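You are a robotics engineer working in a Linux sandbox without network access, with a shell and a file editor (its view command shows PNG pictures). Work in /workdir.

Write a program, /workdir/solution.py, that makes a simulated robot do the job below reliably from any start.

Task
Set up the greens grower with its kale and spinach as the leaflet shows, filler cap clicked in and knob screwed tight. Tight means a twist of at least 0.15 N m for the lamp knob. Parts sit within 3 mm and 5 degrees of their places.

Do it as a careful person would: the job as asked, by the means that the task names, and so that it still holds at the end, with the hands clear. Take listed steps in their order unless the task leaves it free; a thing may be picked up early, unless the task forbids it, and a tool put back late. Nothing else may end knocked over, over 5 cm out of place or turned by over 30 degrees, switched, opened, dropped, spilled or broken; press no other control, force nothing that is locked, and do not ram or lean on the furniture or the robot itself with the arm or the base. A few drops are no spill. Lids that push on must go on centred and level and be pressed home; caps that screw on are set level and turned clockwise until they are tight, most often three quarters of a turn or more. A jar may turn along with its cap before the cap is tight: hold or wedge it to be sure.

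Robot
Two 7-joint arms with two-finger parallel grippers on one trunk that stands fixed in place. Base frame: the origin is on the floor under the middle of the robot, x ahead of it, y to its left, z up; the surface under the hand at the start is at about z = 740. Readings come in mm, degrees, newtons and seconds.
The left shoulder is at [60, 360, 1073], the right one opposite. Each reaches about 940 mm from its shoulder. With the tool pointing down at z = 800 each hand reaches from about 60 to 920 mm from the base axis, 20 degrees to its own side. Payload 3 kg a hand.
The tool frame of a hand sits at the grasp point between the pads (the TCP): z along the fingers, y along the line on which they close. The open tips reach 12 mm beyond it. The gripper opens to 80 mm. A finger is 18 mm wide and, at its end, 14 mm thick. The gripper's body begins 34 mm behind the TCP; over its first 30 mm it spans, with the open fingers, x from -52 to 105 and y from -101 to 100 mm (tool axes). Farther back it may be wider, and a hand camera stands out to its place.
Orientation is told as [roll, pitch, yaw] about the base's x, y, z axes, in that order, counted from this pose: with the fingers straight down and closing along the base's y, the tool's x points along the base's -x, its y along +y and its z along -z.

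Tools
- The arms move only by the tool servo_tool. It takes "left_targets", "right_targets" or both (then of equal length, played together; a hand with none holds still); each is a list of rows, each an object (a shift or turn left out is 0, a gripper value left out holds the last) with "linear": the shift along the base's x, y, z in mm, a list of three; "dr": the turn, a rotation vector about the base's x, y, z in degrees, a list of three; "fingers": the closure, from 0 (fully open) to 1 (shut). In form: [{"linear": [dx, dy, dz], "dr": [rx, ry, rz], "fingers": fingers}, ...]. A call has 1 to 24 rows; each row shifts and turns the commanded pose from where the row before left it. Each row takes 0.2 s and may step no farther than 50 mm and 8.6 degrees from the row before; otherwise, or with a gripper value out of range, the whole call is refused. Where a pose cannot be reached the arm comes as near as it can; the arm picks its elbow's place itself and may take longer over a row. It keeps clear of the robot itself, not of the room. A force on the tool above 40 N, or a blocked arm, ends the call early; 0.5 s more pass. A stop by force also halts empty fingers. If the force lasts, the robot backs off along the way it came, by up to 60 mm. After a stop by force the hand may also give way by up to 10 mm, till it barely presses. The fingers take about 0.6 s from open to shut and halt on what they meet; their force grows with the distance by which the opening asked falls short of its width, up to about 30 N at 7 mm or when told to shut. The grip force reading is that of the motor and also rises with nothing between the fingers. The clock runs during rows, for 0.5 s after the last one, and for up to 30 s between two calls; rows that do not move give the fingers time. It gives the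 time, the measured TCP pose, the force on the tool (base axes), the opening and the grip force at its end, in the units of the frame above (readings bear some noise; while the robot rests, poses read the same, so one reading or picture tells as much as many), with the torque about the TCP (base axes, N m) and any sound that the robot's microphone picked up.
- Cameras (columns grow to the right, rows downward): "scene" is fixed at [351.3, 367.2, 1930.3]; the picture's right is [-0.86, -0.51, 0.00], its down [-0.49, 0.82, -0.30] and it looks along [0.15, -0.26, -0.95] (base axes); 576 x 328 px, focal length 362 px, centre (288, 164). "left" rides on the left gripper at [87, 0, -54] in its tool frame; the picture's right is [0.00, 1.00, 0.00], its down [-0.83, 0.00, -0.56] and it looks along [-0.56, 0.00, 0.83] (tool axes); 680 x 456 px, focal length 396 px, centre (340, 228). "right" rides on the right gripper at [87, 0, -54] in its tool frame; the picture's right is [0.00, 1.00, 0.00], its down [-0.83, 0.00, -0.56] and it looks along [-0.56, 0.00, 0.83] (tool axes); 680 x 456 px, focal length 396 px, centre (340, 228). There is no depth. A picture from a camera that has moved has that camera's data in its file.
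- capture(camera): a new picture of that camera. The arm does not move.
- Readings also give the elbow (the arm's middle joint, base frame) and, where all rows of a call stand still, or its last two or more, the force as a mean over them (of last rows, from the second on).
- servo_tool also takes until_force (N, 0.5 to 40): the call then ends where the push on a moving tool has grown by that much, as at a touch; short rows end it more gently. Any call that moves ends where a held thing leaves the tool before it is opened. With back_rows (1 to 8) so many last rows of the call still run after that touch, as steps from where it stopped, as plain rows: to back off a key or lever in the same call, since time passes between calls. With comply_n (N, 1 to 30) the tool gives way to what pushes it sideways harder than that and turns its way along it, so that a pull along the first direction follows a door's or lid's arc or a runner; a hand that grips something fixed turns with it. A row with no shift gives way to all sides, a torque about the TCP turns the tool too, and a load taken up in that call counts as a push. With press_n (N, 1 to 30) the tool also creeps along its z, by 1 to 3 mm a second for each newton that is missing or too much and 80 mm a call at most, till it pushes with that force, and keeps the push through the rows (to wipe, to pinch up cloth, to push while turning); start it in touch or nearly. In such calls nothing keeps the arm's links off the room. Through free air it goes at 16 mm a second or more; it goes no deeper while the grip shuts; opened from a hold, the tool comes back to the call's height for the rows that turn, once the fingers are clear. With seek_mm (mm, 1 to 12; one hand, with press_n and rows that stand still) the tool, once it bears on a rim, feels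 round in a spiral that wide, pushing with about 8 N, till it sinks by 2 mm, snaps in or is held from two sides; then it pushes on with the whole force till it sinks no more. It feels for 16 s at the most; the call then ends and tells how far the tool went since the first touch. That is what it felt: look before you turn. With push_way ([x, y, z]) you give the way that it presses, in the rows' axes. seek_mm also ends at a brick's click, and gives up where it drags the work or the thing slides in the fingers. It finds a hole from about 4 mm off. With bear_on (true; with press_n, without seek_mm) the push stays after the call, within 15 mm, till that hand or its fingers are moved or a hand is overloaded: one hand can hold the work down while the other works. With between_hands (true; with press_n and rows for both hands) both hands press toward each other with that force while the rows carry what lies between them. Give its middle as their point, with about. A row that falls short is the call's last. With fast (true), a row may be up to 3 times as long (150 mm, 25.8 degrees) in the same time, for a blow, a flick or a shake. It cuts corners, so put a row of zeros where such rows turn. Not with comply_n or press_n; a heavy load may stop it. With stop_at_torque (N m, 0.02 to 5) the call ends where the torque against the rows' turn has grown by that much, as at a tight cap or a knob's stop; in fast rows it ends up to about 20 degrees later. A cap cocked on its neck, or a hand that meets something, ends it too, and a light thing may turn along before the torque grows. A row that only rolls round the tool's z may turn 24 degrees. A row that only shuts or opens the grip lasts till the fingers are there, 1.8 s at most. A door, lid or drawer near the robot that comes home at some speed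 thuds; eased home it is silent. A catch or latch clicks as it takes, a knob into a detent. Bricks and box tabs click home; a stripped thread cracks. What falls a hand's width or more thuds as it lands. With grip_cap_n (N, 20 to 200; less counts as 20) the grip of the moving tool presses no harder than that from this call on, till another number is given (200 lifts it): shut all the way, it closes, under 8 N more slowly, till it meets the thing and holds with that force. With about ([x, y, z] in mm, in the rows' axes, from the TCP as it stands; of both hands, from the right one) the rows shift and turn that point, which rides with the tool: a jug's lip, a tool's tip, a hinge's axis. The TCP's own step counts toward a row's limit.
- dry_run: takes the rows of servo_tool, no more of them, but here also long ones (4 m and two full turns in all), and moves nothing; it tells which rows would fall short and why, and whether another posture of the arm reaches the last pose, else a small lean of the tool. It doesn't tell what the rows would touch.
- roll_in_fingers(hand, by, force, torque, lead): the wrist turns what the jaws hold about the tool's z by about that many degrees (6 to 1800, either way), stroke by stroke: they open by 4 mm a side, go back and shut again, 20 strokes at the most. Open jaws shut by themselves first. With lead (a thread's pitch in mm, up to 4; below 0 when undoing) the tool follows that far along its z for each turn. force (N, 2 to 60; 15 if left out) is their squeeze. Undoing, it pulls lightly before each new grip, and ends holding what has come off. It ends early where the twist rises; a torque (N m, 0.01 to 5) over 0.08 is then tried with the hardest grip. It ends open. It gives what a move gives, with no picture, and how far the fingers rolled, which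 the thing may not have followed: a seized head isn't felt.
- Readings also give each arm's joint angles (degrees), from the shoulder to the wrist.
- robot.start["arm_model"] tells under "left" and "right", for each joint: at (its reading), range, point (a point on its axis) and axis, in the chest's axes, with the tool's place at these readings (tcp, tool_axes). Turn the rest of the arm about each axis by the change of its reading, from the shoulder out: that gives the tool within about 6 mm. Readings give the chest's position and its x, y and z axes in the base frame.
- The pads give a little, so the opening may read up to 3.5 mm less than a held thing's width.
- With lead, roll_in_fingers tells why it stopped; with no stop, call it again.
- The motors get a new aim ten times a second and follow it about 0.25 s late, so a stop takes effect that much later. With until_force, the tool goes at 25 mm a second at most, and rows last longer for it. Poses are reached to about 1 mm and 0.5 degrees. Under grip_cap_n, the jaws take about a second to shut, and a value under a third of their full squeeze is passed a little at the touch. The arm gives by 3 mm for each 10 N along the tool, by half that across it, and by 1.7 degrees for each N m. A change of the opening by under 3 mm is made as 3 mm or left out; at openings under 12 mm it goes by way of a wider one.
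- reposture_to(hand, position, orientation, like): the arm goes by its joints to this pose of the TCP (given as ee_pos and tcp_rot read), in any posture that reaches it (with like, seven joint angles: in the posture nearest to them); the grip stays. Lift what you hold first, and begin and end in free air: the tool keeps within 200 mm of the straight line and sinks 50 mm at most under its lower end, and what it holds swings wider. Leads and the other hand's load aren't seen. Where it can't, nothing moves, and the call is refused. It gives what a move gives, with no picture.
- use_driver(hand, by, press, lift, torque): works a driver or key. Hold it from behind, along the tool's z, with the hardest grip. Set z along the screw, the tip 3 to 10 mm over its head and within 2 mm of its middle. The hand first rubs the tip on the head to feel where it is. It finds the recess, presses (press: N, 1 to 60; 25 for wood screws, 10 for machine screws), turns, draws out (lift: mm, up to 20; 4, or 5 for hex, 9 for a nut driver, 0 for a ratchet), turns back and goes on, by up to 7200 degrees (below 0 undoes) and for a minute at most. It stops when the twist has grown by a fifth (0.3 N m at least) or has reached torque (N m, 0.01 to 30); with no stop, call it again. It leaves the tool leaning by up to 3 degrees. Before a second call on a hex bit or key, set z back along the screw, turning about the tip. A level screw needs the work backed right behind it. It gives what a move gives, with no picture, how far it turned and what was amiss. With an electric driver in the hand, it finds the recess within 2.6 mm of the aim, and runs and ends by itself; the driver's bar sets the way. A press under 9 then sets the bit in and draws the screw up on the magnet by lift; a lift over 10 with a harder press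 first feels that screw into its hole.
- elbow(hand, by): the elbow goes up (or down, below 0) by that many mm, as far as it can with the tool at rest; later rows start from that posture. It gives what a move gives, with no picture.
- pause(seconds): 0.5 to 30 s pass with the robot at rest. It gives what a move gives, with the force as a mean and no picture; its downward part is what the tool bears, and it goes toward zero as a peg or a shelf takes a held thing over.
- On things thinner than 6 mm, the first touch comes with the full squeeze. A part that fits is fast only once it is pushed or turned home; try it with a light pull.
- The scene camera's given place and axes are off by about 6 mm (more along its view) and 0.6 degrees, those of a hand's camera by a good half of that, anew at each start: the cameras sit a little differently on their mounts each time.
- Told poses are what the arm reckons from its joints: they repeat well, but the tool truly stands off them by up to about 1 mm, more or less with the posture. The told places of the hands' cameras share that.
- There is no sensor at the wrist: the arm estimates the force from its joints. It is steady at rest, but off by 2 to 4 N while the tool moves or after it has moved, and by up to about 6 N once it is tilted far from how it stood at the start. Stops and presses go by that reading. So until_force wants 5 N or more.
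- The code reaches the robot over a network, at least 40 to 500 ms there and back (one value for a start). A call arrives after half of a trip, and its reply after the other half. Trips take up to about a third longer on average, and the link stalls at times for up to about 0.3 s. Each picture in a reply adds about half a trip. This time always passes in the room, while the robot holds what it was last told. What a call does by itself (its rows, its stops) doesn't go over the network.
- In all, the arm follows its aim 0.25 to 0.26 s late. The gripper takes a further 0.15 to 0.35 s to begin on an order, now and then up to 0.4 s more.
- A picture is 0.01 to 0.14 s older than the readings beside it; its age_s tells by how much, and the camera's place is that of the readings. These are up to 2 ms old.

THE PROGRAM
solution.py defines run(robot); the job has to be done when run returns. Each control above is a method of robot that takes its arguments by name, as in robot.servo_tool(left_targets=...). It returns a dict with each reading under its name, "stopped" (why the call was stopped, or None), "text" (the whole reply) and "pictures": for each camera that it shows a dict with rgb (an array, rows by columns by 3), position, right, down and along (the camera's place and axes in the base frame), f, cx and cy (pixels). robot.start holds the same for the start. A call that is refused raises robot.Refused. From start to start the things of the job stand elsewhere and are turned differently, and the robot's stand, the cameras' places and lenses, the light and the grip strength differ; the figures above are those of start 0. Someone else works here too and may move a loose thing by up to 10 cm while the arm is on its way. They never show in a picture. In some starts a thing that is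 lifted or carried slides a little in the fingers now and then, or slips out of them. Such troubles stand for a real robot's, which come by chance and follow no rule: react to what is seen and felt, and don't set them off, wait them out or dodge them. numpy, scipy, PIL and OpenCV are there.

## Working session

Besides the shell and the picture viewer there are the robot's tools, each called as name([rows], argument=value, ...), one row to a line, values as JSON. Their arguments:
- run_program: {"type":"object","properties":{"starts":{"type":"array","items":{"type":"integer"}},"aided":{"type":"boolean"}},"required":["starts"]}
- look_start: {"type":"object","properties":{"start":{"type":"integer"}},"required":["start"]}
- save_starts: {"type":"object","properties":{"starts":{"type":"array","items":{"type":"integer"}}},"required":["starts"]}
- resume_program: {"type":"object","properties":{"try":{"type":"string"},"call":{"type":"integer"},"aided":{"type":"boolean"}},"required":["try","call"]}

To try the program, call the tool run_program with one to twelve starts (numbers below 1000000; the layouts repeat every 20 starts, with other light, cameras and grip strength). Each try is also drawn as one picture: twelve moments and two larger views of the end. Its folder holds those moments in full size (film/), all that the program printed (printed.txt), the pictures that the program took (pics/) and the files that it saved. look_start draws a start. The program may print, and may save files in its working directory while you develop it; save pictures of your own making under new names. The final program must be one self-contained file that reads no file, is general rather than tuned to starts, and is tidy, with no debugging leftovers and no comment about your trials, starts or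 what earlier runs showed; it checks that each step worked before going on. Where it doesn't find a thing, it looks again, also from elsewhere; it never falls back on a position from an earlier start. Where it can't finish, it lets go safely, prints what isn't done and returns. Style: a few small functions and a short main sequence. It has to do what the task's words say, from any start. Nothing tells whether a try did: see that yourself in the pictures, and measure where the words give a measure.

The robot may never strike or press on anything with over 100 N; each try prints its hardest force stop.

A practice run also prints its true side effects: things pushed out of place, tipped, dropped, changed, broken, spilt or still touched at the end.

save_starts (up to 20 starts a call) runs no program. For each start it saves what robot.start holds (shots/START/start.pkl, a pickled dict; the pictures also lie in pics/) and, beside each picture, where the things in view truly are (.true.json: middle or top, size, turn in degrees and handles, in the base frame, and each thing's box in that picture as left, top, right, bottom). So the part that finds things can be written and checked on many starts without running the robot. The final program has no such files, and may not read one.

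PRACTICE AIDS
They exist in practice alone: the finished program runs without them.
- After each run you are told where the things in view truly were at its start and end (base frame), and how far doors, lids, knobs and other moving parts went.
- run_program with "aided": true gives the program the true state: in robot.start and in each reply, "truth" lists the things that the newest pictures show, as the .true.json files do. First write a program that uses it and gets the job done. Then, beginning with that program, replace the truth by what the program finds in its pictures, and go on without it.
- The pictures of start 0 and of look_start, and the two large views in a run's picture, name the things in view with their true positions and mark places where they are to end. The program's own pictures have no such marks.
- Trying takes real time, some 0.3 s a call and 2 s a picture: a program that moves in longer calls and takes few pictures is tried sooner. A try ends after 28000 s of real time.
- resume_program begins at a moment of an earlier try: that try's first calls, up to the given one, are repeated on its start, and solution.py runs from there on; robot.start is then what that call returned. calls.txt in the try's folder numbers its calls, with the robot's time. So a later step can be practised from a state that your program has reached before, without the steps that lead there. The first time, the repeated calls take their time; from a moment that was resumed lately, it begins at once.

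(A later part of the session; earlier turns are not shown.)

```bash
cd /workdir; ls; wc -l src/*.py; cat src/1_geometry.py src/2_parts.py src/3_vision.py
```

```text
build.sh
cache
cal1.pkl
cal1.py
col.py
dev.py
dv.py
ed.py
explib.py
geo.py
lab.py
lg.sh
m1.py
m2.py
m3.py
m4.py
m5.py
o1.txt
o2.txt
ov.py
pics
runs
shots
solution.py
src
start0
t1.py
t2.py
t3.py
util.py
v
  133 src/1_geometry.py
  110 src/2_parts.py
  340 src/3_vision.py
   84 src/4_scene.py
  163 src/5_hand.py
  126 src/6_survey.py
  180 src/7_handling.py
  206 src/8_job.py
 1342 total
"""Assembles the greens grower as its leaflet shows.

Poses are 4x4 matrices; lengths are in mm and angles in degrees.
"""
import itertools
from collections import Counter
from dataclasses import dataclass, field

import cv2
import numpy as np
from scipy.spatial import ConvexHull
from scipy.spatial.transform import Rotation

TABLE, MAT = 740.0, 748.0
UP = np.array([0.0, 0.0, 1.0])
DOWN = np.diag([-1.0, 1.0, -1.0, 1.0])     # the tool with its fingers straight down


class Mishap(Exception):
    """A step did not work out."""


# ---------------------------------------------------------------- poses

def pose(x=0.0, y=0.0, z=0.0, roll=0.0, pitch=0.0, yaw=0.0):
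    T = np.eye(4)
    T[:3, :3] = Rotation.from_euler("xyz", [roll, pitch, yaw], degrees=True).as_matrix()
    T[:3, 3] = x, y, z
    return T


def motion(step):
    """The pose of a shift and a rotation vector, six numbers in all."""
    T = np.eye(4)
    T[:3, :3] = Rotation.from_rotvec(step[3:], degrees=True).as_matrix()
    T[:3, 3] = step[:3]
    return T


def inv(T):
    return np.linalg.inv(T)


def apply(T, points):
    return np.asarray(points, float) @ T[:3, :3].T + T[:3, 3]


def shifted(T, shift):
    T = T.copy()
    T[:3, 3] += shift
    return T


def levelled(T, z):
    return pose(*T[:2, 3], z, yaw=heading(T[:3, 0]))


def turn_between(A, B):
    """The rotation vector, in base axes, that takes A to B."""
    return Rotation.from_matrix(B[:3, :3] @ A[:3, :3].T).as_rotvec(degrees=True)


def length(v):
    return np.linalg.norm(v, axis=-1)


def heading(v):
    return np.degrees(np.arctan2(v[1], v[0]))


def tilt(T):
    return np.degrees(np.arccos(np.clip(T[2, 2], -1, 1)))


# ---------------------------------------------------------------- shapes

class Solid:
    """A convex body."""

    def __init__(self, corners):
        self.corners = np.array(corners, float)
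        self.planes = np.unique(ConvexHull(self.corners).equations.round(5), axis=0)

    def distance(self, points):
        """How far points lie outside (at least); below zero inside."""
        return (points @ self.planes[:, :3].T + self.planes[:, 3]).max(-1)

    def cuts(self, eye, points, grow, beyond=1.0):
        """Which lines of sight pass through the body, if it is grown by so much."""
        gap = -(self.planes[:, :3] @ eye + self.planes[:, 3] - grow)
        rate = (points - eye) @ self.planes[:, :3].T
        at = gap / np.where(abs(rate) < 1e-9, 1e-9, rate)
        enter = np.where(rate < 0, at, 0).max(1)
        return enter < np.minimum(np.where(rate >= 0, at, np.inf).min(1), beyond)

    def top(self, T, places):
        """The height of the posed body over these places on the table; 0 beside it."""
        planes = self.planes @ inv(T)
        rate = np.where(abs(planes[:, 2]) < 1e-6, 1e-6, planes[:, 2])
        at = -(places @ planes[:, :2].T + planes[:, 3]) / rate
        high = at[..., rate > 0].min(-1)
        return np.where(high >= at[..., rate < 0].max(-1), high, 0)

    def skin(self, step):
        """The corners, and points about that far apart on the surface."""
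        points = grid_in(self.corners.min(0), self.corners.max(0), step)
        gaps = points @ self.planes[:, :3].T + self.planes[:, 3]
        depth = gaps.max(1, keepdims=True)
        points -= depth * self.planes[gaps.argmax(1), :3]
        return np.vstack([self.corners, points[(depth[:, 0] > -step) & (self.distance(points) < 0.01)]])


def box(xs, ys, zs):
    return Solid(list(itertools.product(xs, ys, zs)))


def circle(r, z, x=0.0, y=0.0, sides=36):
    a = np.arange(sides) * 2 * np.pi / sides
    return np.c_[x + r * np.cos(a), y + r * np.sin(a), np.full(sides, z)]


def oblong(width, depth, z, x=0.0, y=0.0):
    return np.array([[x + a * width / 2, y + b * depth / 2, z]
                     for a, b in ((-1, -1), (1, -1), (1, 1), (-1, 1))])


def lathe(*profile):
    return Solid(np.vstack([circle(r, z) for r, z in profile]))


def grid_in(low, high, step):
    axes = [np.arange(a + (b - a) % step / 2, b + 1e-6, step) for a, b in zip(low, high)]
    return np.stack(np.meshgrid(*axes, indexing="ij"), -1).reshape(-1, len(axes))


BRIGHT, PALE, DARK = np.array([[0.5, 0.5, 0.7], [0.8, 0.55, 0.2], [-0.58, -0.58, -0.58]])


@dataclass(eq=False)
class Shape:
    """What a kind of part looks like, in its own frame, with z up as it is to stand."""
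    name: str
    colour: str
    solids: list
    tones: list = ()                             # how the first solids' outlines stand out in RGB
    marks: list = field(default_factory=list)    # (level loop, tone of its inside)
    turns: int = 0                               # its symmetry about z; 0 if it is round
    leans: tuple = (0,)                          # the tilts at which it can rest
    bulk: list = None                            # the bodies that show its colour

    def __post_init__(self):
        self.bulk = self.bulk or self.solids
        self.corners = np.vstack([s.corners for s in self.solids])
        low, high = self.corners.min(0), self.corners.max(0)
        self.middle, self.size = (low + high) / 2, length(high - low)
        self.skin = np.vstack([s.skin(5) for s in self.solids] + [self.solids[0].corners.mean(0)])
        self.probes = np.vstack([0.8 * s.skin(self.size / 15) + 0.2 * s.corners.mean(0) for s in self.bulk])

    def distance(self, points):
        return np.min([s.distance(points) for s in self.solids], axis=0)


def ring(outer, inner, z):
    """A flat ring as a chain of small bodies."""
    rims = np.stack([circle(r, z + dz, sides=12) for r in (outer + .5, inner) for dz in (-3, 3)], 1)
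    return [Solid(np.vstack([a, b])) for a, b in zip(rims, np.roll(rims, 1, 0))]


BASKET_HOLES = [(x, 18) for x in (-90, -30, 30, 90)]
GAUGE_HOLE, FILLER_HOLE = (-80, -33), (80, -33)
PUMP_FRAME, SOCKET = (0, -25), (0, 78)

TANK = Shape(
    "tank", "white", turns=1,
    solids=[box((-130, 130), (-60, 60), (0, 7)), box((-16, 16), (60, 94), (0, 62))]
    + [box((-130, 130), (56 * s, 60 * s), (0, 70)) for s in (-1, 1)]
    + [box((126 * s, 130 * s), (-60, 60), (0, 70)) for s in (-1, 1)],
    bulk=[box((-130, 130), (-60, 60), (50, 70)), box((-16, 16), (60, 94), (50, 62))],
    marks=[(oblong(260, 120, 70), BRIGHT), (oblong(252, 112, 70), -BRIGHT),
           (oblong(16.8, 16.8, 62, *SOCKET), DARK), (oblong(32, 32, 62, *SOCKET), BRIGHT)])
DECK = Shape(
    "deck", "green", turns=1,
    solids=[box((-130, 130), (-60, 60), (-5, 0)), box((-125, 125), (-55, 55), (-12, -5)),
            box((-25, 25), (-40, -28), (0, 22))],
    bulk=[box((-130, 130), (-60, 60), (-5, 0))],
    marks=[(oblong(260, 120, 0), (-0.55, 0.83, 0))]
    + [(circle(r, 0, *xy), (0.4, -0.9, 0.2))
       for r, xy in [(17.1, xy) for xy in BASKET_HOLES] + [(5.4, GAUGE_HOLE), (12.7, FILLER_HOLE)]])
LAMP = Shape(
    "lamp", "white", turns=1, tones=[PALE] * 3,
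    solids=[box((-15, 15), (-15, 15), (0, 24)), box((-12, 12), (-36, -15), (0, 12)),
            box((-110, 110), (-90, -36), (1, 11))],
    marks=[(oblong(11.9, 11.9, 24), DARK)])
POST = Shape(
    "post", "white", turns=4, leans=(90,), tones=[PALE] * 2,
    solids=[box((-8, 8), (-8, 8), (0, 170)), box((-5.5, 5.5), (-5.5, 5.5), (170, 193)),
            lathe((3, 193), (3, 205))])
PUMP = Shape(
    "pump", "blue", turns=2, tones=[(-0.8, -0.6, 0.1)], bulk=[box((-22, 22), (-17, 17), (0, 34))],
    solids=[Solid([(a * x, b * y, z) for a in (-1, 1) for b in (-1, 1) for x, y, z in (
        (21.5, 14.8, 2), (19.7, 16.6, 2), (19.7, 14.8, 0), (21.5, 14.8, 32), (19.7, 16.6, 32), (19.7, 14.8, 34))]),
        lathe((4.2, 34), (4.2, 46))])
BASKET = Shape(
    "basket", "dark", leans=(0, 78), tones=[DARK] * 3,
    solids=[lathe((12, 0), (13.1, 2), (16.4, 40)), lathe((21.8, 40), (21.8, 43)), lathe((17.8, 43), (17.8, 52))])
LEAVES = lathe((9, 54), (13, 60), (11, 65))
PLUG = Shape(
    "plug", "dark", leans=(0, 86), tones=[DARK], bulk=[lathe((9.3, 0), (12.2, 44))],
    solids=[lathe((9.3, 0), (12.6, 50)), LEAVES])
DOME = Shape(
    "dome", "ring", solids=[lathe((22, 0), (22, 22), (16, 33), (6, 38))], bulk=ring(22, 18.85, 3),
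    marks=[(circle(22, 3), BRIGHT), (circle(18.85, 3), -BRIGHT)])
GAUGE = Shape(
    "gauge", "red", leans=(0, 86), tones=[(0.4, -0.7, -0.6), BRIGHT], bulk=[lathe((9, 56), (9, 72))],
    solids=[lathe((9, 56), (9, 72)), lathe((4.8, 0), (4.8, 56))])
CAP = Shape(
    "filler cap", "yellow", tones=[(0.5, 0.3, -0.8)] * 2,
    solids=[lathe((16.9, 7.3), (16.9, 20)), lathe((11.8, 0), (11.8, 7.3))])
KNOB = Shape("knob", "dark", tones=[DARK], solids=[lathe((14.7, 0), (14.7, 19.5))])


@dataclass(eq=False)
class Thing:
    shape: Shape
    pose: np.ndarray
    support: float = 0.0     # the share of its edges that the pictures bore out
    greenness: float = 0.0   # of a plug's leaves: above zero for spinach, below for kale

    @property
    def middle(self):
        return apply(self.pose, self.shape.middle)

    @property
    def bottom(self):
        return apply(self.pose, self.shape.corners)[:, 2].min()

    @property
    def top(self):
        return apply(self.pose, self.shape.corners)[:, 2].max()

    @property
    def lying(self):
        return tilt(self.pose) > 45


# ---------------------------------------------------------------- pictures

def fingers(gap):
    """The two fingers in the tool frame."""
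    tip = ((9, 0, 12), (9, 14, 12), (10, 0, -8), (10, 16, -8))
    shank = ((10, 2, -8), (10, 16, -8), (14, 14, -34), (14, 42, -34))
    return [Solid([(a * x, side * (gap / 2 + y), z) for a in (-1, 1) for x, y, z in part])
            for side in (-1, 1) for part in (tip, shank)]


class View:
    """A picture of a hand's camera; mount is that camera's correction, shared by all its views."""

    def __init__(self, picture, mount, tool, gap):
        self.rgb = picture["rgb"].astype(np.float32)
        axes = np.array([picture["right"], picture["down"], picture["along"]], float).T
        self.told = np.eye(4)
        self.told[:3, :3] = Rotation.from_matrix(axes).as_matrix()
        self.told[:3, 3] = picture["position"]
        self.f, self.centre = picture["f"], np.array([picture["cx"], picture["cy"]]) - 0.5
        self.mount, self.tool, self.fingers = mount, tool, fingers(gap)
        self.colours = None
        self.clear = self.past_fingers()

    @property
    def camera(self):
        return self.told @ motion(self.mount)

    def project(self, points):
        local = apply(inv(self.camera), points)
        return local[..., :2] / np.maximum(local[..., 2:], 1) * self.f + self.centre

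    def frames(self, pixels, margin=4):
        return ((pixels > margin) & (pixels < np.array(self.rgb.shape[1::-1]) - 1 - margin)).all(-1)

    def sample(self, image, pixels, kind=cv2.INTER_LINEAR):
        pixels = pixels.astype(np.float32)
        return cv2.remap(image, pixels[..., 0], pixels[..., 1], kind, borderMode=cv2.BORDER_REPLICATE)

    def past_fingers(self):
        """1 where the picture shows the room and not the fingers."""
        covered = np.zeros(self.rgb.shape[:2], np.uint8)
        for finger in self.fingers:
            outline = self.project(apply(self.tool, finger.corners)).astype(np.int32)
            cv2.fillConvexPoly(covered, cv2.convexHull(outline), 1)
        return 1 - cv2.dilate(covered, np.ones((45, 45), np.uint8)).astype(np.float32)

    def colour(self, name):
        """How much each pixel has that colour, from 0 to 1."""
        self.colours = self.colours or classify(self.rgb)
        return self.colours[name]


def ramp(value, zero, one):
    return np.clip((value - zero) / (one - zero), 0, 1)


def classify(rgb):
    """Maps of the parts' colours, with the wooden table as the reference for light and cast."""
    some = rgb[::4, ::4].reshape(-1, 3)
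    wood = some[(some[:, 0] > some[:, 1]) & (some[:, 1] > 1.12 * some[:, 2]) & (some[:, 0] > 100)]
    gain = np.array([190, 165, 130]) / np.median(wood, 0) if len(wood) > 0.05 * len(some) else np.ones(3)
    r, g, b = cv2.split(np.log(cv2.GaussianBlur(rgb, (0, 0), 0.7) * gain.astype(np.float32) + 8))
    warm, cool, light = r - g, b - g, np.maximum(np.maximum(r, g), b) - np.log(198.0).item()
    disc = cv2.getStructuringElement(cv2.MORPH_ELLIPSE, (9, 9))
    return {
        "white": ramp(b - r, -0.26, -0.16) * ramp(b - r, 0.3, 0.18) * ramp(abs(warm + cool), 0.3, 0.2)
        * ramp(light, -0.9, -0.7),
        "wood": ramp(b - r, -0.2, -0.28) * ramp(cool, -0.5, -0.4) * ramp(abs(warm - 0.15), 0.15, 0.1)
        * ramp(light, -0.5, -0.35),
        "mat": ramp(b - r, 0.15, 0.25) * ramp(b - r, 0.75, 0.62),
        "green": ramp(warm, -0.05, -0.15) * ramp(cool, -0.05, -0.15),
        "purple": ramp(warm, 0.15, 0.3) * ramp(cool, 0.05, 0.2),
        "blue": ramp(b - r, 0.62, 0.85),
        "yellow": ramp(cool, -0.55, -0.8) * ramp(warm, -0.1, 0.0),
        "red": ramp(warm, 0.6, 0.85) * ramp(b - r, -0.45, -0.65),
        "dark": ramp(light, -0.52, -0.75) * ramp(b - r, 0.27, 0.14),
        "ring": ramp(cv2.morphologyEx(b, cv2.MORPH_TOPHAT, disc), 0.04, 0.14) * ramp(light, -0.7, -0.4)
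        * ramp(b - r, -0.3, -0.2),
    }


# ---------------------------------------------------------------- measuring a part by its edges

def spread(loop, view):
    """Points along a closed loop, a few pixels apart, and their outward normals in the picture."""
    pixels = view.project(loop)
    sides = np.roll(pixels, -1, 0) - pixels
    ends = np.cumsum(length(sides))
    count = int(np.clip(ends[-1] / 3, 8, 120))
    at = (np.arange(count) + 0.5) * ends[-1] / count
    side = np.searchsorted(ends, at)
    left = ((ends[side] - at) / length(sides[side]))[:, None]
    sense = np.sign(cv2.contourArea(pixels.astype(np.float32), True))
    normals = sides[side, ::-1] * [sense, -sense] / length(sides[side])[:, None]
    return loop[side] * left + np.roll(loop, -1, 0)[side] * (1 - left), normals


def visible_edges(thing, view, others):
    """The thing's edges that nothing hides: points, normals in the picture and tones."""
    shape, eye = thing.shape, view.camera[:3, 3]
    own_eye, own = apply(inv(thing.pose), eye), inv(thing.pose)
    loops = [(apply(thing.pose, loop), tone, None) for loop, tone in shape.marks if own_eye[2] > loop[0, 2]]
    for solid, tone in zip(shape.solids, shape.tones):
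        corners = apply(thing.pose, solid.corners)
        hull = cv2.convexHull(view.project(corners).astype(np.float32), returnPoints=False)
        loops.append((corners[hull[:, 0]], tone, solid))
    screens = [(inv(view.tool), s, 2.5) for s in view.fingers]
    screens += [(inv(o.pose), s, 0.5) for o in others if o is not thing and o.shape is not DOME
                and in_line(eye, thing, o) for s in o.shape.solids]
    found = [np.zeros((0, 8))]
    for loop, tone, source in loops:
        points, normals = spread(loop, view)
        keep = view.frames(view.project(points))
        for solid in shape.solids if shape is not DOME else ():
            if solid is not source:
                grow, beyond = (-0.3, 1.0) if source is None else (0.7, np.inf)
                keep &= ~solid.cuts(own_eye, apply(own, points), grow, beyond)
        found.append(np.c_[points, normals, np.tile(tone, (len(points), 1))][keep])
    found = np.vstack(found)
    for to_local, solid, grow in screens:
        found = found[~solid.cuts(apply(to_local, eye), apply(to_local, found[:, :3]), grow)]
    return found[:, :3], found[:, 3:5], found[:, 5:]


def in_line(eye, thing, other):
    way = (thing.middle - eye) / length(thing.middle - eye)
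    return length(np.cross(other.middle - eye, way)) < (thing.shape.size + other.shape.size) / 2


def edge_offsets(view, pixels, normals, tones, reach):
    """How many pixels farther out each edge really lies; NaN where there is none."""
    steps = np.arange(-reach - 1.5, reach + 1.6, 0.5)
    line = pixels[:, None] + normals[:, None] * steps[:, None]
    across = (normals[:, ::-1] * [1, -1])[:, None]
    profile = sum(view.sample(view.rgb, line + k * across, cv2.INTER_CUBIC) for k in (-1, 0, 1)) / 3
    fall = ((profile[:, :-2] - profile[:, 2:]) * tones[:, None]).sum(-1)
    before, here, after, steps = fall[:, :-2], fall[:, 1:-1], fall[:, 2:], steps[2:-2]
    merit = np.where((here >= before) & (here > after) & (here > 6), here, 0) * np.exp(-(steps / reach) ** 2)
    best = np.arange(len(merit)), merit.argmax(1)
    bend = np.minimum(before[best] - 2 * here[best] + after[best], -1e-6)
    return np.where(merit[best] > 0, steps[best[1]] + (before[best] - after[best]) / bend / 4, np.nan)


def edge_equations(thing, view, others, reach):
    """The edges' offsets and how they change with a motion of the thing and of the camera."""
    points, normals, tones = visible_edges(thing, view, others)
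    if not len(points):
        return np.zeros(0), np.zeros((0, 6)), np.zeros((0, 6))
    offsets = edge_offsets(view, view.project(points), normals, tones, reach)
    camera = view.camera
    local = apply(inv(camera), points)
    slope = np.c_[normals, -(normals * local[:, :2]).sum(1) / local[:, 2]] * view.f / local[:, 2:]
    world = slope @ camera[:3, :3].T
    return (offsets, np.c_[world, np.radians(np.cross(points - thing.middle, world))],
            -np.c_[slope, np.radians(np.cross(local, slope))])


def robust_step(offsets, slopes, weights, drift, doubt, scale):
    """The least-squares step that heeds the prior and passes over stray edges."""
    good = ~np.isnan(offsets)
    offsets, slopes, step = offsets[good], slopes[good], np.zeros(len(doubt))
    for _ in range(5):
        weighted = slopes.T * weights[good] / (1 + ((offsets - slopes @ step) / scale) ** 2)
        step = np.linalg.solve(weighted @ slopes + np.diag(doubt ** -2), weighted @ offsets - drift / doubt ** 2)
    return step


def fit(things, views, doubt, others=(), reaches=(6, 4, 2.5, 2), axes=np.eye(3), calibrate=False):
    """Moves the things till their edges lie on those in the pictures.

    doubt is how far each may be off along and about the given axes. With calibrate, the
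    camera's mount is corrected as well.
    """
    count = len(things)
    doubt = np.r_[np.tile(np.array(doubt, float), count), ([5] * 3 + [0.5] * 3) * calibrate]
    drift = np.r_[np.zeros(6 * count), views[0].mount if calibrate else []]
    frame = np.kron(np.eye(2), axes)
    for reach in reaches:
        offsets, slopes, owner = [], [], []
        for (i, thing), view in itertools.product(enumerate(things), views):
            off, by_thing, by_camera = edge_equations(thing, view, others, reach)
            rows = np.zeros((len(off), 6 * count + 6))
            rows[:, 6 * i:6 * i + 6], rows[:, -6:] = by_thing @ frame, by_camera
            offsets.append(off), slopes.append(rows[:, :len(doubt)]), owner.append(np.full(len(off), i))
        weights = np.concatenate([np.full(len(off), 12 / (len(off) + 20)) for off in offsets])
        offsets, slopes, owner = np.concatenate(offsets), np.vstack(slopes), np.concatenate(owner)
        step = robust_step(offsets, slopes, weights, drift, doubt, reach / 3)
        drift += step
        hit = abs(offsets - slopes @ step) < 1.2
        for i, thing in enumerate(things):
            middle = thing.middle
            thing.pose = shifted(motion(frame @ step[6 * i:6 * i + 6]) @ shifted(thing.pose, -middle), middle)
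            thing.support = hit[owner == i].sum() / max((owner == i).sum(), 15)
        if calibrate:
            views[0].mount += step[-6:]


# ---------------------------------------------------------------- finding parts on the table

CELL = 3.0
LEVELS = TABLE + np.arange(3, 90, 6)


def from_above(view, colour, low, cells, z, cell=CELL):
    """Where a patch of the level z shows that colour, and where it is in view at all."""
    lens = np.array([[view.f, 0, view.centre[0]], [0, view.f, view.centre[1]], [0, 0, 1]])
    plane = np.array([[0, cell, low[0]], [cell, 0, low[1]], [0, 0, z], [0, 0, 1]])
    warp = lens @ inv(view.camera)[:3] @ plane
    return np.array([cv2.warpPerspective(image, warp, (int(cells[1]), int(cells[0])),
                                         flags=cv2.INTER_LINEAR | cv2.WARP_INVERSE_MAP)
                     for image in (view.colour(colour).astype(np.float32) * view.clear, view.clear)])


def colour_level(views, colour, low, cells, z, cell=CELL):
    """The share of the views that show the colour, over a patch of the level z."""
    votes, seen = sum(from_above(view, colour, low, cells, z, cell) for view in views)
    return votes / np.maximum(seen, 1.3)


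def resting_poses(shape):
    """The ways the shape can rest, with its middle over the origin."""
    for lean in shape.leans:
        span = 360 if lean else 360 / (shape.turns or 360)
        for yaw in np.arange(0, span, 4 if shape.size > 150 else 15):
            T = pose(pitch=lean, yaw=yaw)
            T = shifted(T, -apply(T, shape.middle))
            yield shifted(T, UP * ((TABLE + MAT) / 2 - apply(T, shape.corners)[:, 2].min()))


def stencil(shape, T, radius):
    """Cells in the posed shape and cells just beside it, as (level, x, y)."""
    heights = apply(T, np.vstack([s.corners for s in shape.bulk]))[:, 2]
    levels = np.flatnonzero((LEVELS >= heights.min()) & (LEVELS <= heights.max()))
    cells = np.random.default_rng(0).integers([levels[0], -radius, -radius],
                                              [levels[-1] + 1, radius + 1, radius + 1], (8000, 3))
    points = apply(inv(T), np.c_[cells[:, 1:] * CELL, LEVELS[cells[:, 0]]])
    distance = np.min([s.distance(points) for s in shape.bulk], axis=0)
    return cells[distance <= 0][:120], cells[(distance > 4) & (distance < 9)][:120]


def guesses(shape, views, area, count, rise):
    """Rough poses at which the shape's colour fills it and stops at its sides, best first."""
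    radius = int(shape.size / 2 / CELL) + 3
    low = np.array(area[0], float)
    nx, ny = size = ((area[1] - low) / CELL).astype(int)
    volume = [colour_level(views, shape.colour, low - radius * CELL, size + 2 * radius, z + rise)
              for z in LEVELS]
    peaks = []
    for T in resting_poses(shape):
        inside, beside = (sum(volume[k][i:i + nx, j:j + ny] for k, i, j in cells + [0, radius, radius])
                          / max(len(cells), 1) for cells in stencil(shape, T, radius))
        score = inside - 0.7 * beside
        for i, j in np.argwhere((score > 0.2) & (score == cv2.dilate(score, np.ones((9, 9))))):
            peaks.append((score[i, j], Thing(shape, shifted(T, [*low + CELL * np.array([i, j]), rise]))))
    best = []
    for _, new in sorted(peaks, key=lambda peak: -peak[0]):
        if len(best) < count and not any(length(new.middle - old.middle) < shape.size / 3
                                         and length(turn_between(new.pose, old.pose)) < 70 for old in best):
            best.append(new)
    return best


def colour_share(thing, views, colour=None, points=None):
    """How much of the thing, or of the given points on it, shows that colour."""
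    if points is None:
        points = thing.shape.probes if thing.shape is not DOME else circle(20.4, 3)
    shown = seen = 0.0
    for view in views:
        pixels = view.project(apply(thing.pose, points))[None]
        clear = view.sample(view.clear, pixels) * view.frames(pixels)
        shown += (view.sample(view.colour(colour or thing.shape.colour), pixels) * clear).sum()
        seen += clear.sum()
    return shown / max(seen, len(points) / 4)


def overlap(a, b):
    """How deep a reaches into b."""
    if length(a.middle - b.middle) > (a.shape.size + b.shape.size) / 2:
        return -np.inf
    return -b.shape.distance(apply(inv(b.pose) @ a.pose, a.shape.skin)).min()


def centre(thing, views, others):
    """Finds where along its length a long thing fits best."""
    along = np.eye(3)[np.ptp(thing.shape.corners, axis=0).argmax()]
    tries = [Thing(thing.shape, thing.pose @ pose(*along * by)) for by in (0, -12, 12, -24, 24)]
    for one in tries:
        fit([one], views, (6, 6, 2, 0.3, 0.3, 3), others, reaches=(8, 6, 4, 3, 2))
    thing.pose = max(tries, key=lambda one: one.support).pose


def settle(thing, views, others):
    """Measures a loose thing again, upright on the table or a mat if that is how it seems to stand."""
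    if tilt(thing.pose) < 8 and thing.bottom < MAT + 10:
        floor = min((TABLE, MAT), key=lambda z: abs(z - thing.bottom))
        thing.pose = pose(*thing.middle[:2], yaw=heading(thing.pose[:3, 0])) @ pose(*-thing.shape.middle)
        thing.pose[2, 3] += floor - thing.bottom
        fit([thing], views, (3, 3, 0.5, 0.05, 0.05, 3), others, reaches=(3, 2))
    else:
        fit([thing], views, (3, 3, 2, 3, 3, 3), others, reaches=(3, 2))


def merit(thing, views):
    return thing.support * colour_share(thing, views)


def greenness(plug, views):
    leaves = grid_in((-10, -10, 54), (10, 10, 64), 3)
    return colour_share(plug, views, "green", leaves) - colour_share(plug, views, "purple", leaves)


def find(wanted, views, area, known=(), rise=0):
    """The things that the views show in the area, on the table or by rise above it.

    wanted gives the number of each shape.
    """
    rated = []
    for shape, count in wanted.items():
        large = shape.size > 150
        for guess in guesses(shape, views, area, (3 * count + 5) * len(shape.leans), rise):
            for wobble in (0.3,) if large else (1, 8):
                thing = Thing(shape, guess.pose)
                fit([thing], views, (8, 8, 4, wobble, wobble, 10), known,
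                    reaches=(16, 12, 8, 6, 4, 3, 2) if large else (8, 6, 4, 3, 2))
                rated.append((merit(thing, views) - wobble / 200, thing))
    found = []
    for rating, thing in sorted(rated, key=lambda pair: -pair[0]):
        room = sum(t.shape is thing.shape for t in found) < wanted[thing.shape]
        if rating > 0.3 and room and all(max(overlap(thing, t), overlap(t, thing)) < 4 for t in [*found, *known]):
            found.append(thing)
    for thing in found:
        if thing.shape.size > 150:
            centre(thing, views, [t for t in [*found, *known] if t is not thing])
        settle(thing, views, [*found, *known])
        if thing.shape is PLUG:
            thing.greenness = greenness(thing, views)
    return found
```

```bash
cd /workdir; cat src/4_scene.py src/5_hand.py src/6_survey.py
```

```text
# ---------------------------------------------------------------- what is where

MAP_LOW, MAP_CELLS, MAP_CELL = np.array([100.0, -800.0]), np.array([500, 850]), 2.0
MAP = MAP_LOW + MAP_CELL * np.moveaxis(np.indices(MAP_CELLS), 0, -1)


def disc(radius):
    return cv2.getStructuringElement(cv2.MORPH_ELLIPSE, (int(radius / MAP_CELL) * 2 + 1,) * 2)


def cells(points):
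    """The map's cells under these points."""
    index = np.clip(np.round((points[..., :2] - MAP_LOW) / MAP_CELL).astype(int), 0, MAP_CELLS - 1)
    return index[..., 0], index[..., 1]


def heights(things):
    """A map of the tops of these things."""
    top = np.zeros(MAP_CELLS, np.float32)
    for thing in things:
        for solid in thing.shape.solids:
            patch = tuple(slice(c.min(), c.max() + 1) for c in cells(apply(thing.pose, solid.corners)))
            top[patch] = np.maximum(top[patch], solid.top(thing.pose, MAP[patch]))
    return top


def tidy(mask, fill, keep):
    """The mask with small gaps filled and small patches left out."""
    mask = cv2.morphologyEx(mask.astype(np.uint8), cv2.MORPH_CLOSE, disc(fill))
    return cv2.morphologyEx(mask, cv2.MORPH_OPEN, disc(keep)) > 0


def room_in(mask):
    """How far each cell of the mask is from its border."""
    return MAP_CELL * cv2.distanceTransform(mask.astype(np.uint8), cv2.DIST_L2, 5)


class Scene:
    def __init__(self):
        self.loose, self.grower = [], []
        self.wood, self.mat, self.white, self.leaflet = np.zeros((4, *MAP_CELLS), bool)
        self.ground = np.full(MAP_CELLS, TABLE, np.float32)

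    @property
    def things(self):
        return self.loose + self.grower

    @property
    def top(self):
        return max([TABLE + 90] + [t.top for t in self.things])

    def fitted(self, shape):
        return next((t for t in self.grower if t.shape is shape), None)

    @property
    def base(self):
        """The part by which the grower is best seen."""
        return self.fitted(DECK) or self.fitted(TANK)

    def chart(self, views):
        """Adds to the maps of the table, the mats and the leaflet, which leans away from the robot."""
        def shown(colour, z):
            return np.max([from_above(v, colour, MAP_LOW, MAP_CELLS, z, MAP_CELL)[0] for v in views], 0) > 0.6

        self.wood |= tidy(shown("wood", TABLE) | (heights(self.things) > 0), 16, 4)
        self.mat |= tidy(shown("mat", MAT), 30, 20)
        self.white |= shown("white", TABLE)
        taken = cv2.dilate(heights(self.things), disc(12)) > 0
        self.leaflet = tidy(self.white & ~self.wood & ~self.mat & ~taken, 6, 30)
        slope = TABLE + np.minimum(300, 30 + 4 * MAP_CELL * np.cumsum(self.leaflet, axis=0))
        self.ground = np.select([self.leaflet, self.mat], [slope, MAT], TABLE).astype(np.float32)

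    def obstacles(self, but=None):
        return np.maximum(self.ground, heights([t for t in self.things if t is not but]))

    def bare(self, but=None):
        """Where the table itself is free."""
        return self.wood & (self.obstacles(but) <= TABLE)

    def shift_grower(self, change):
        for thing in self.grower:
            thing.pose = change @ thing.pose


# ---------------------------------------------------------------- the arms

HAND_BODY = np.vstack([solid.skin(step) for step, solid in (
    (10, Solid([(a * x, b * 102, z) for a in (-1, 1) for b in (-1, 1) for x, z in ((24, -32), (33, -48), (33, -105))])),
    (10, box((-54, -30), (-18, 18), (-80, -36))), (8, box((72, 107), (-17, 17), (-77, -34))),
    (10, box((30, 80), (-9, 9), (-92, -53))), (18, lathe((50, -105), (90, -120), (90, -160), (60, -260))))])
MARGINS, CROWDING = (0, 2, 4, 8), np.array([150, 40, 15])


def spins(axes, degrees):
    """Rotation matrices about one axis, for many angles."""
    return Rotation.from_rotvec(np.outer(degrees, axes), degrees=True).as_matrix()


class Hand:
    def __init__(self, robot, side, scene):
        self.robot, self.side, self.scene, self.reply = robot, side, scene, robot.start
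        self.sign = 1 if side == "left" else -1
        self.model = {k: np.array(v, float) for k, v in robot.start["arm_model"][side].items()}
        self.chest = np.array(robot.start["chest position"], float)
        self.shoulder = self.chest + self.model["point"][0]
        self.mount = np.zeros(6)
        self.aim = self.pose
        self.load = None         # the thing in the fingers, posed in the tool frame
        self.source = None       # where the load was taken from

    def reading(self, name):
        return np.array(self.reply[f"{self.side}_{name}"], float)

    @property
    def pose(self):
        return pose(*self.reading("ee_pos"), *self.reading("tcp_rot")) @ DOWN

    @property
    def gap(self):
        return float(self.reading("finger_gap"))

    def forward(self, joints):
        """The tool's places, axes and Jacobians for many sets of joint angles."""
        m = self.model
        R, t = np.tile(np.eye(3), (len(joints), 1, 1)), np.tile(self.chest, (len(joints), 1))
        points, axes = [], []
        for axis, point, angles in zip(m["axis"], m["point"], (joints - m["at"]).T):
            points.append(R @ point + t), axes.append(R @ axis)
            R = R @ spins(axis, angles)
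            t = points[-1] - R @ point
        tip, points, axes = R @ m["tcp"] + t, np.stack(points, 1), np.stack(axes, 1)
        jacobian = np.concatenate([np.cross(axes, tip[:, None] - points) / 300, axes], 2)
        return tip, R @ m["tool_axes"].T, jacobian.transpose(0, 2, 1)

    def postures(self, poses):
        """Elbow-up joint angles for each pose, and how awkward they are (inf if out of reach)."""
        goals = np.repeat(np.array(poses), 3, axis=0)
        low, high = self.model["range"].T + [[8], [-8]]
        joints = np.tile([0.0, 15, 0, 120, 0, 60, 0], (len(goals), 1))
        joints[:, 0] = -self.sign * heading((goals[:, :3, 3] - self.shoulder).T)
        joints[:, 6] = np.tile([-150, -45, 60], len(poses))
        for _ in range(40):
            tip, R, J = self.forward(joints)
            error = np.c_[(goals[:, :3, 3] - tip) / 300,
                          Rotation.from_matrix(goals[:, :3, :3] @ R.transpose(0, 2, 1)).as_rotvec()]
            relax = (-np.radians(joints) * [0, 0, 0.4, 0, 0.05, 0, 0])[..., None]
            Jt = J.transpose(0, 2, 1)
            step = relax + Jt @ np.linalg.solve(J @ Jt + 1e-4 * np.eye(6), error[..., None] - J @ relax)
            step = np.degrees(step[..., 0])
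            joints = np.clip(joints + step / np.maximum(1, abs(step).max(1, keepdims=True) / 25), low, high)
        cramped = np.maximum(0, 25 - np.minimum(joints - low, high - joints)).sum(1)
        cost = abs(joints) @ [0, 0, 1, 0, 0.2, 0, 0.1] + 2 * cramped
        cost = np.where(length(error) < 3e-3, cost, np.inf).reshape(-1, 3)
        return joints.reshape(-1, 3, 7)[np.arange(len(cost)), cost.argmin(1)], cost.min(1)

    def cruising_height(self, tool, load=None):
        """The height at which the hand and its load pass over all the parts."""
        points = np.vstack([HAND_BODY, [0, 0, 30]] + ([apply(load.pose, load.shape.corners)] if load else []))
        return self.scene.top + 60 - (points @ tool[2, :3]).min()

    def costs(self, poses, gap, but=None, load=None):
        """How ill each tool pose suits: inf if it is out of reach or the hand would touch something."""
        top = self.scene.obstacles(but)
        skin = np.vstack([HAND_BODY] + [finger.skin(4) for finger in fingers(gap)])
        points = np.array([apply(T, skin) for T in poses])
        under = cells(points)
        tight = np.array([(points[..., 2] < cv2.dilate(top, disc(m))[under]).any(1) for m in MARGINS])
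        cost = np.where(tight[0], np.inf, CROWDING @ tight[1:])
        free = np.flatnonzero(~tight[0])
        if len(free):
            low = [poses[i] for i in free]
            high = [shifted(T, UP * max(60, self.cruising_height(T, load) - T[2, 3])) for T in low]
            cost[free] += self.postures(low + high)[1].reshape(2, -1).max(0)
        return cost

    def swing(self, goal):
        """Goes through free air by the joints."""
        joints, cost = self.postures([goal])
        if np.isinf(cost[0]):
            raise Mishap("a pose is out of reach")
        angles = Rotation.from_matrix((goal @ DOWN)[:3, :3]).as_euler("xyz", degrees=True)
        self.reply = self.robot.reposture_to(hand=self.side, position=goal[:3, 3].tolist(),
                                             orientation=angles.tolist(), like=joints[0].tolist())
        self.aim = goal
        if self.reply["stopped"]:
            self.aim = self.pose
            raise Mishap(self.reply["stopped"])

    def servo(self, rows, **options):
        self.reply = self.robot.servo_tool(**{f"{self.side}_targets": rows}, **options)
        return self.reply["stopped"]

    def move(self, goal, step=40, **options):
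        """Goes straight to the goal; returns why it stopped short, if it did."""
        shift, turn = goal[:3, 3] - self.aim[:3, 3], turn_between(self.aim, goal)
        count = int(max(length(shift) / step, length(turn) / 8)) + 1
        row = {"linear": (shift / count).tolist(), "dr": (turn / count).tolist()}
        for done in range(0, count, 24):
            stopped = self.servo([row] * min(24, count - done), **options)
            if stopped:
                self.aim = self.pose
                return stopped
        self.aim = goal
        return None

    def go(self, goal, step=40, **options):
        stopped = self.move(goal, step, **options)
        if stopped:
            raise Mishap(stopped)

    def lift(self, by, step=40):
        self.go(shifted(self.aim, UP * by), step)

    def travel(self, goal):
        """Up above everything and across till it is over the goal."""
        here, there = (self.cruising_height(T, self.load) for T in (self.aim, goal))
        if self.aim[2, 3] < here - 2:
            self.lift(here - self.aim[2, 3])
        self.swing(shifted(goal, UP * max(0, there - goal[2, 3])))

    def park(self):
        goal = pose(380, 540 * self.sign, 1060) @ DOWN
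        if length((self.aim - goal)[:3, 3]) > 20:
            self.travel(goal)

    def open(self, gap):
        self.servo([{"fingers": float(np.clip(1 - gap / 80, 0, 1))}])

    def shut(self, force=200):
        self.servo([{"fingers": 1.0}, {}], grip_cap_n=force)

    def press(self, force, seconds=0.6, **options):
        """Pushes straight down with that force."""
        self.servo([{}] * int(seconds / 0.2 + 0.5), press_n=force, push_way=[0, 0, -1], **options)
        self.aim = self.pose

    def look(self):
        picture = self.robot.capture(camera=self.side)["pictures"][self.side]
        return View(picture, self.mount, self.pose, self.gap)


def eyeing(point, distance, yaw, pitch):
    """The tool pose at which its camera looks at the point from that far."""
    tool = pose(pitch=pitch, yaw=yaw) @ DOWN
    return shifted(tool, point - apply(tool, np.array([87, 0, -54]) + distance * np.array([-0.56, 0, 0.83])))


# ---------------------------------------------------------------- looking over the table

KIT = {"left": Counter({DECK: 1, POST: 1, LAMP: 1}),
       "right": Counter({PUMP: 1, BASKET: 4, PLUG: 4, DOME: 4, GAUGE: 1, CAP: 1, KNOB: 1})}
AREA = {"left": ((280, -220), (940, 760)), "right": ((240, -620), (980, 320))}
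# Rounds of sights: the point looked at, the camera's distance, and the tool's yaw and pitch.
SIGHTS = {
    "left": [[(640, 400, 450, 0, 10), (640, 100, 440, 0, 15), (400, 120, 420, 0, 22),
              (640, 200, 440, -90, 8), (640, 350, 440, 80, 8)],
             [(600, 560, 400, 20, 10), (560, 450, 400, -70, 10), (700, 520, 380, 70, 15), (520, 250, 420, 0, 0)]],
    "right": [[(500, -210, 430, 0, 15), (720, -210, 400, 0, 22), (600, -100, 430, -90, 8),
               (600, -290, 430, 90, 8), (740, -240, 380, -60, 0), (740, -200, 380, 60, 0)],
              [(560, 20, 400, 30, 10), (700, -440, 380, -20, 10), (480, -400, 400, 60, 5),
               (760, -20, 380, 0, 0), (400, -100, 400, -60, 5), (450, 150, 400, 40, 10)]]}


def views_of(hand, sights):
    goals = [eyeing([x, y, TABLE + 30], *rest) for x, y, *rest in sights]
    if not hand.load and hand.gap < 70:
        hand.open(80)
    views = []
    for goal, cost in zip(goals, hand.postures(goals)[1]):
        if cost < np.inf:
            hand.travel(goal)
            views.append(hand.look())
    return views


def views_around(hand, point, sights=((290, 70, 0), (290, -70, 0), (330, 0, -15))):
    out = heading(point - hand.shoulder)
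    return views_of(hand, [(*point[:2], distance, out + yaw, pitch) for distance, yaw, pitch in sights])


def borne_out(thing, views, others):
    fit([thing], views, (2, 2, 0.5, 0.5, 0.5, 2), others, reaches=(5, 3, 2))
    return merit(thing, views) > 0.25


def take_stock(hand, views=(), looked=0):
    """Finds this hand's loose parts, with more rounds of sights while any is missing."""
    scene, views = hand.scene, list(views)
    for done, sights in enumerate(SIGHTS[hand.side]):
        views += views_of(hand, sights) if done >= looked else []
        scene.loose = [t for t in scene.loose if t.shape not in KIT[hand.side] or borne_out(t, views, scene.things)]
        missing = KIT[hand.side] - Counter(t.shape for t in scene.things)
        scene.loose += find(missing, views, AREA[hand.side], scene.things)
        scene.chart(views)
        note("stock", [(t.shape.name[:3], *t.pose[:3, 3].round().astype(int).tolist(), round(tilt(t.pose)), round(float(merit(t, views)), 2), round(float(t.greenness), 2)) for t in scene.loose if t.shape in missing])
        if not KIT[hand.side] - Counter(t.shape for t in scene.things):
            break


def calibrate(things, views):
    """Corrects the camera by the tank on the table and the deck on its mat."""
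    for thing in things:
        thing.pose = levelled(thing.pose, TABLE if thing.shape is TANK else MAT + 12)
    fit(things, views, (8, 8, 0.1, 0.1, 0.1, 5), things, reaches=(14, 10, 8, 6, 4, 3, 2, 2), calibrate=True)


def survey_left(hand):
    """Finds the tank and the large parts, and corrects the left camera by them."""
    scene, views = hand.scene, []
    for rounds, sights in enumerate(SIGHTS["left"], 1):
        views += views_of(hand, sights)
        for _ in range(2):
            found = find({TANK: 1, DECK: 1}, views, AREA["left"])
            calibrate(found, views)
        if len(found) == 2:
            break
    else:
        raise Mishap("the tank and the deck are not both in sight")
    tank, deck = sorted(found, key=lambda t: t.shape is DECK)
    views += views_around(hand, tank.middle)
    calibrate(found, views)
    scene.grower, scene.loose = [tank], [deck]
    take_stock(hand, views, rounds)
    note("left mount", hand.mount.round(2), tank.pose[:3, 3].round(1), round(heading(tank.pose[:3, 0])), tank.support)


def survey_right(hand):
    """Corrects the right camera by the tank, and finds the small parts."""
    scene = hand.scene
    views = views_around(hand, scene.base.middle) + views_of(hand, SIGHTS["right"][0])
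    calibrate([scene.base], views)
    if scene.base.support < 0.6:
        hand.mount[:] = 0
        calibrate([scene.base], find_grower(hand) + views)
    take_stock(hand, views, 1)
    note("right mount", hand.mount.round(2), scene.base.pose[:3, 3].round(1), scene.base.support)


def see_grower(scene, views, doubt, load=None):
    """Measures the grower where it is thought to be; tells whether it is there."""
    base = scene.base
    seen = Thing(base.shape, levelled(base.pose, TABLE if base.shape is TANK else TABLE + 75))
    others = [t for t in scene.grower if t.shape not in (TANK, DECK)] + ([load] if load else [])
    fit([seen], views, (doubt, doubt, 0.5, 0.1, 0.1, doubt / 2), others, reaches=(12, 8, 5, 3, 2))
    if seen.support > 0.5:
        scene.shift_grower(seen.pose @ inv(base.pose))
    return seen.support > 0.5


def see_fitted(scene, thing, views, load=None):
    """Measures a part of the grower within the play that it has there."""
    seen, lean = Thing(thing.shape, thing.pose), 0.6 if thing.shape is POST else 0.05
    others = [t for t in scene.grower if t is not thing] + ([load] if load else [])
    fit([seen], views, (1, 1, 0.4, lean, lean, 0.5), others, reaches=(8, 5, 3, 2))
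    if seen.support > 0.5:
        thing.pose = seen.pose


def find_grower(hand):
    """Looks at the grower from two sides, and searches for it if it has been moved; returns the views."""
    scene, base = hand.scene, hand.scene.base
    views = views_around(hand, base.middle, ((300, 55, 0), (300, -55, 0)))
    for sights in (((430, 0, 15), (400, 80, 8), (400, -80, 8)), ((460, 35, 0), (460, -35, 0)), None):
        if see_grower(scene, views, 4):
            return views
        if sights:
            views += views_around(hand, base.middle, sights)
            area, floor = (base.middle[:2] - 240, base.middle[:2] + 240), base.bottom - TABLE
            for found in find({base.shape: 1}, views, area, rise=floor):
                scene.shift_grower(found.pose @ inv(base.pose))
    raise Mishap("the grower is not in sight")
```

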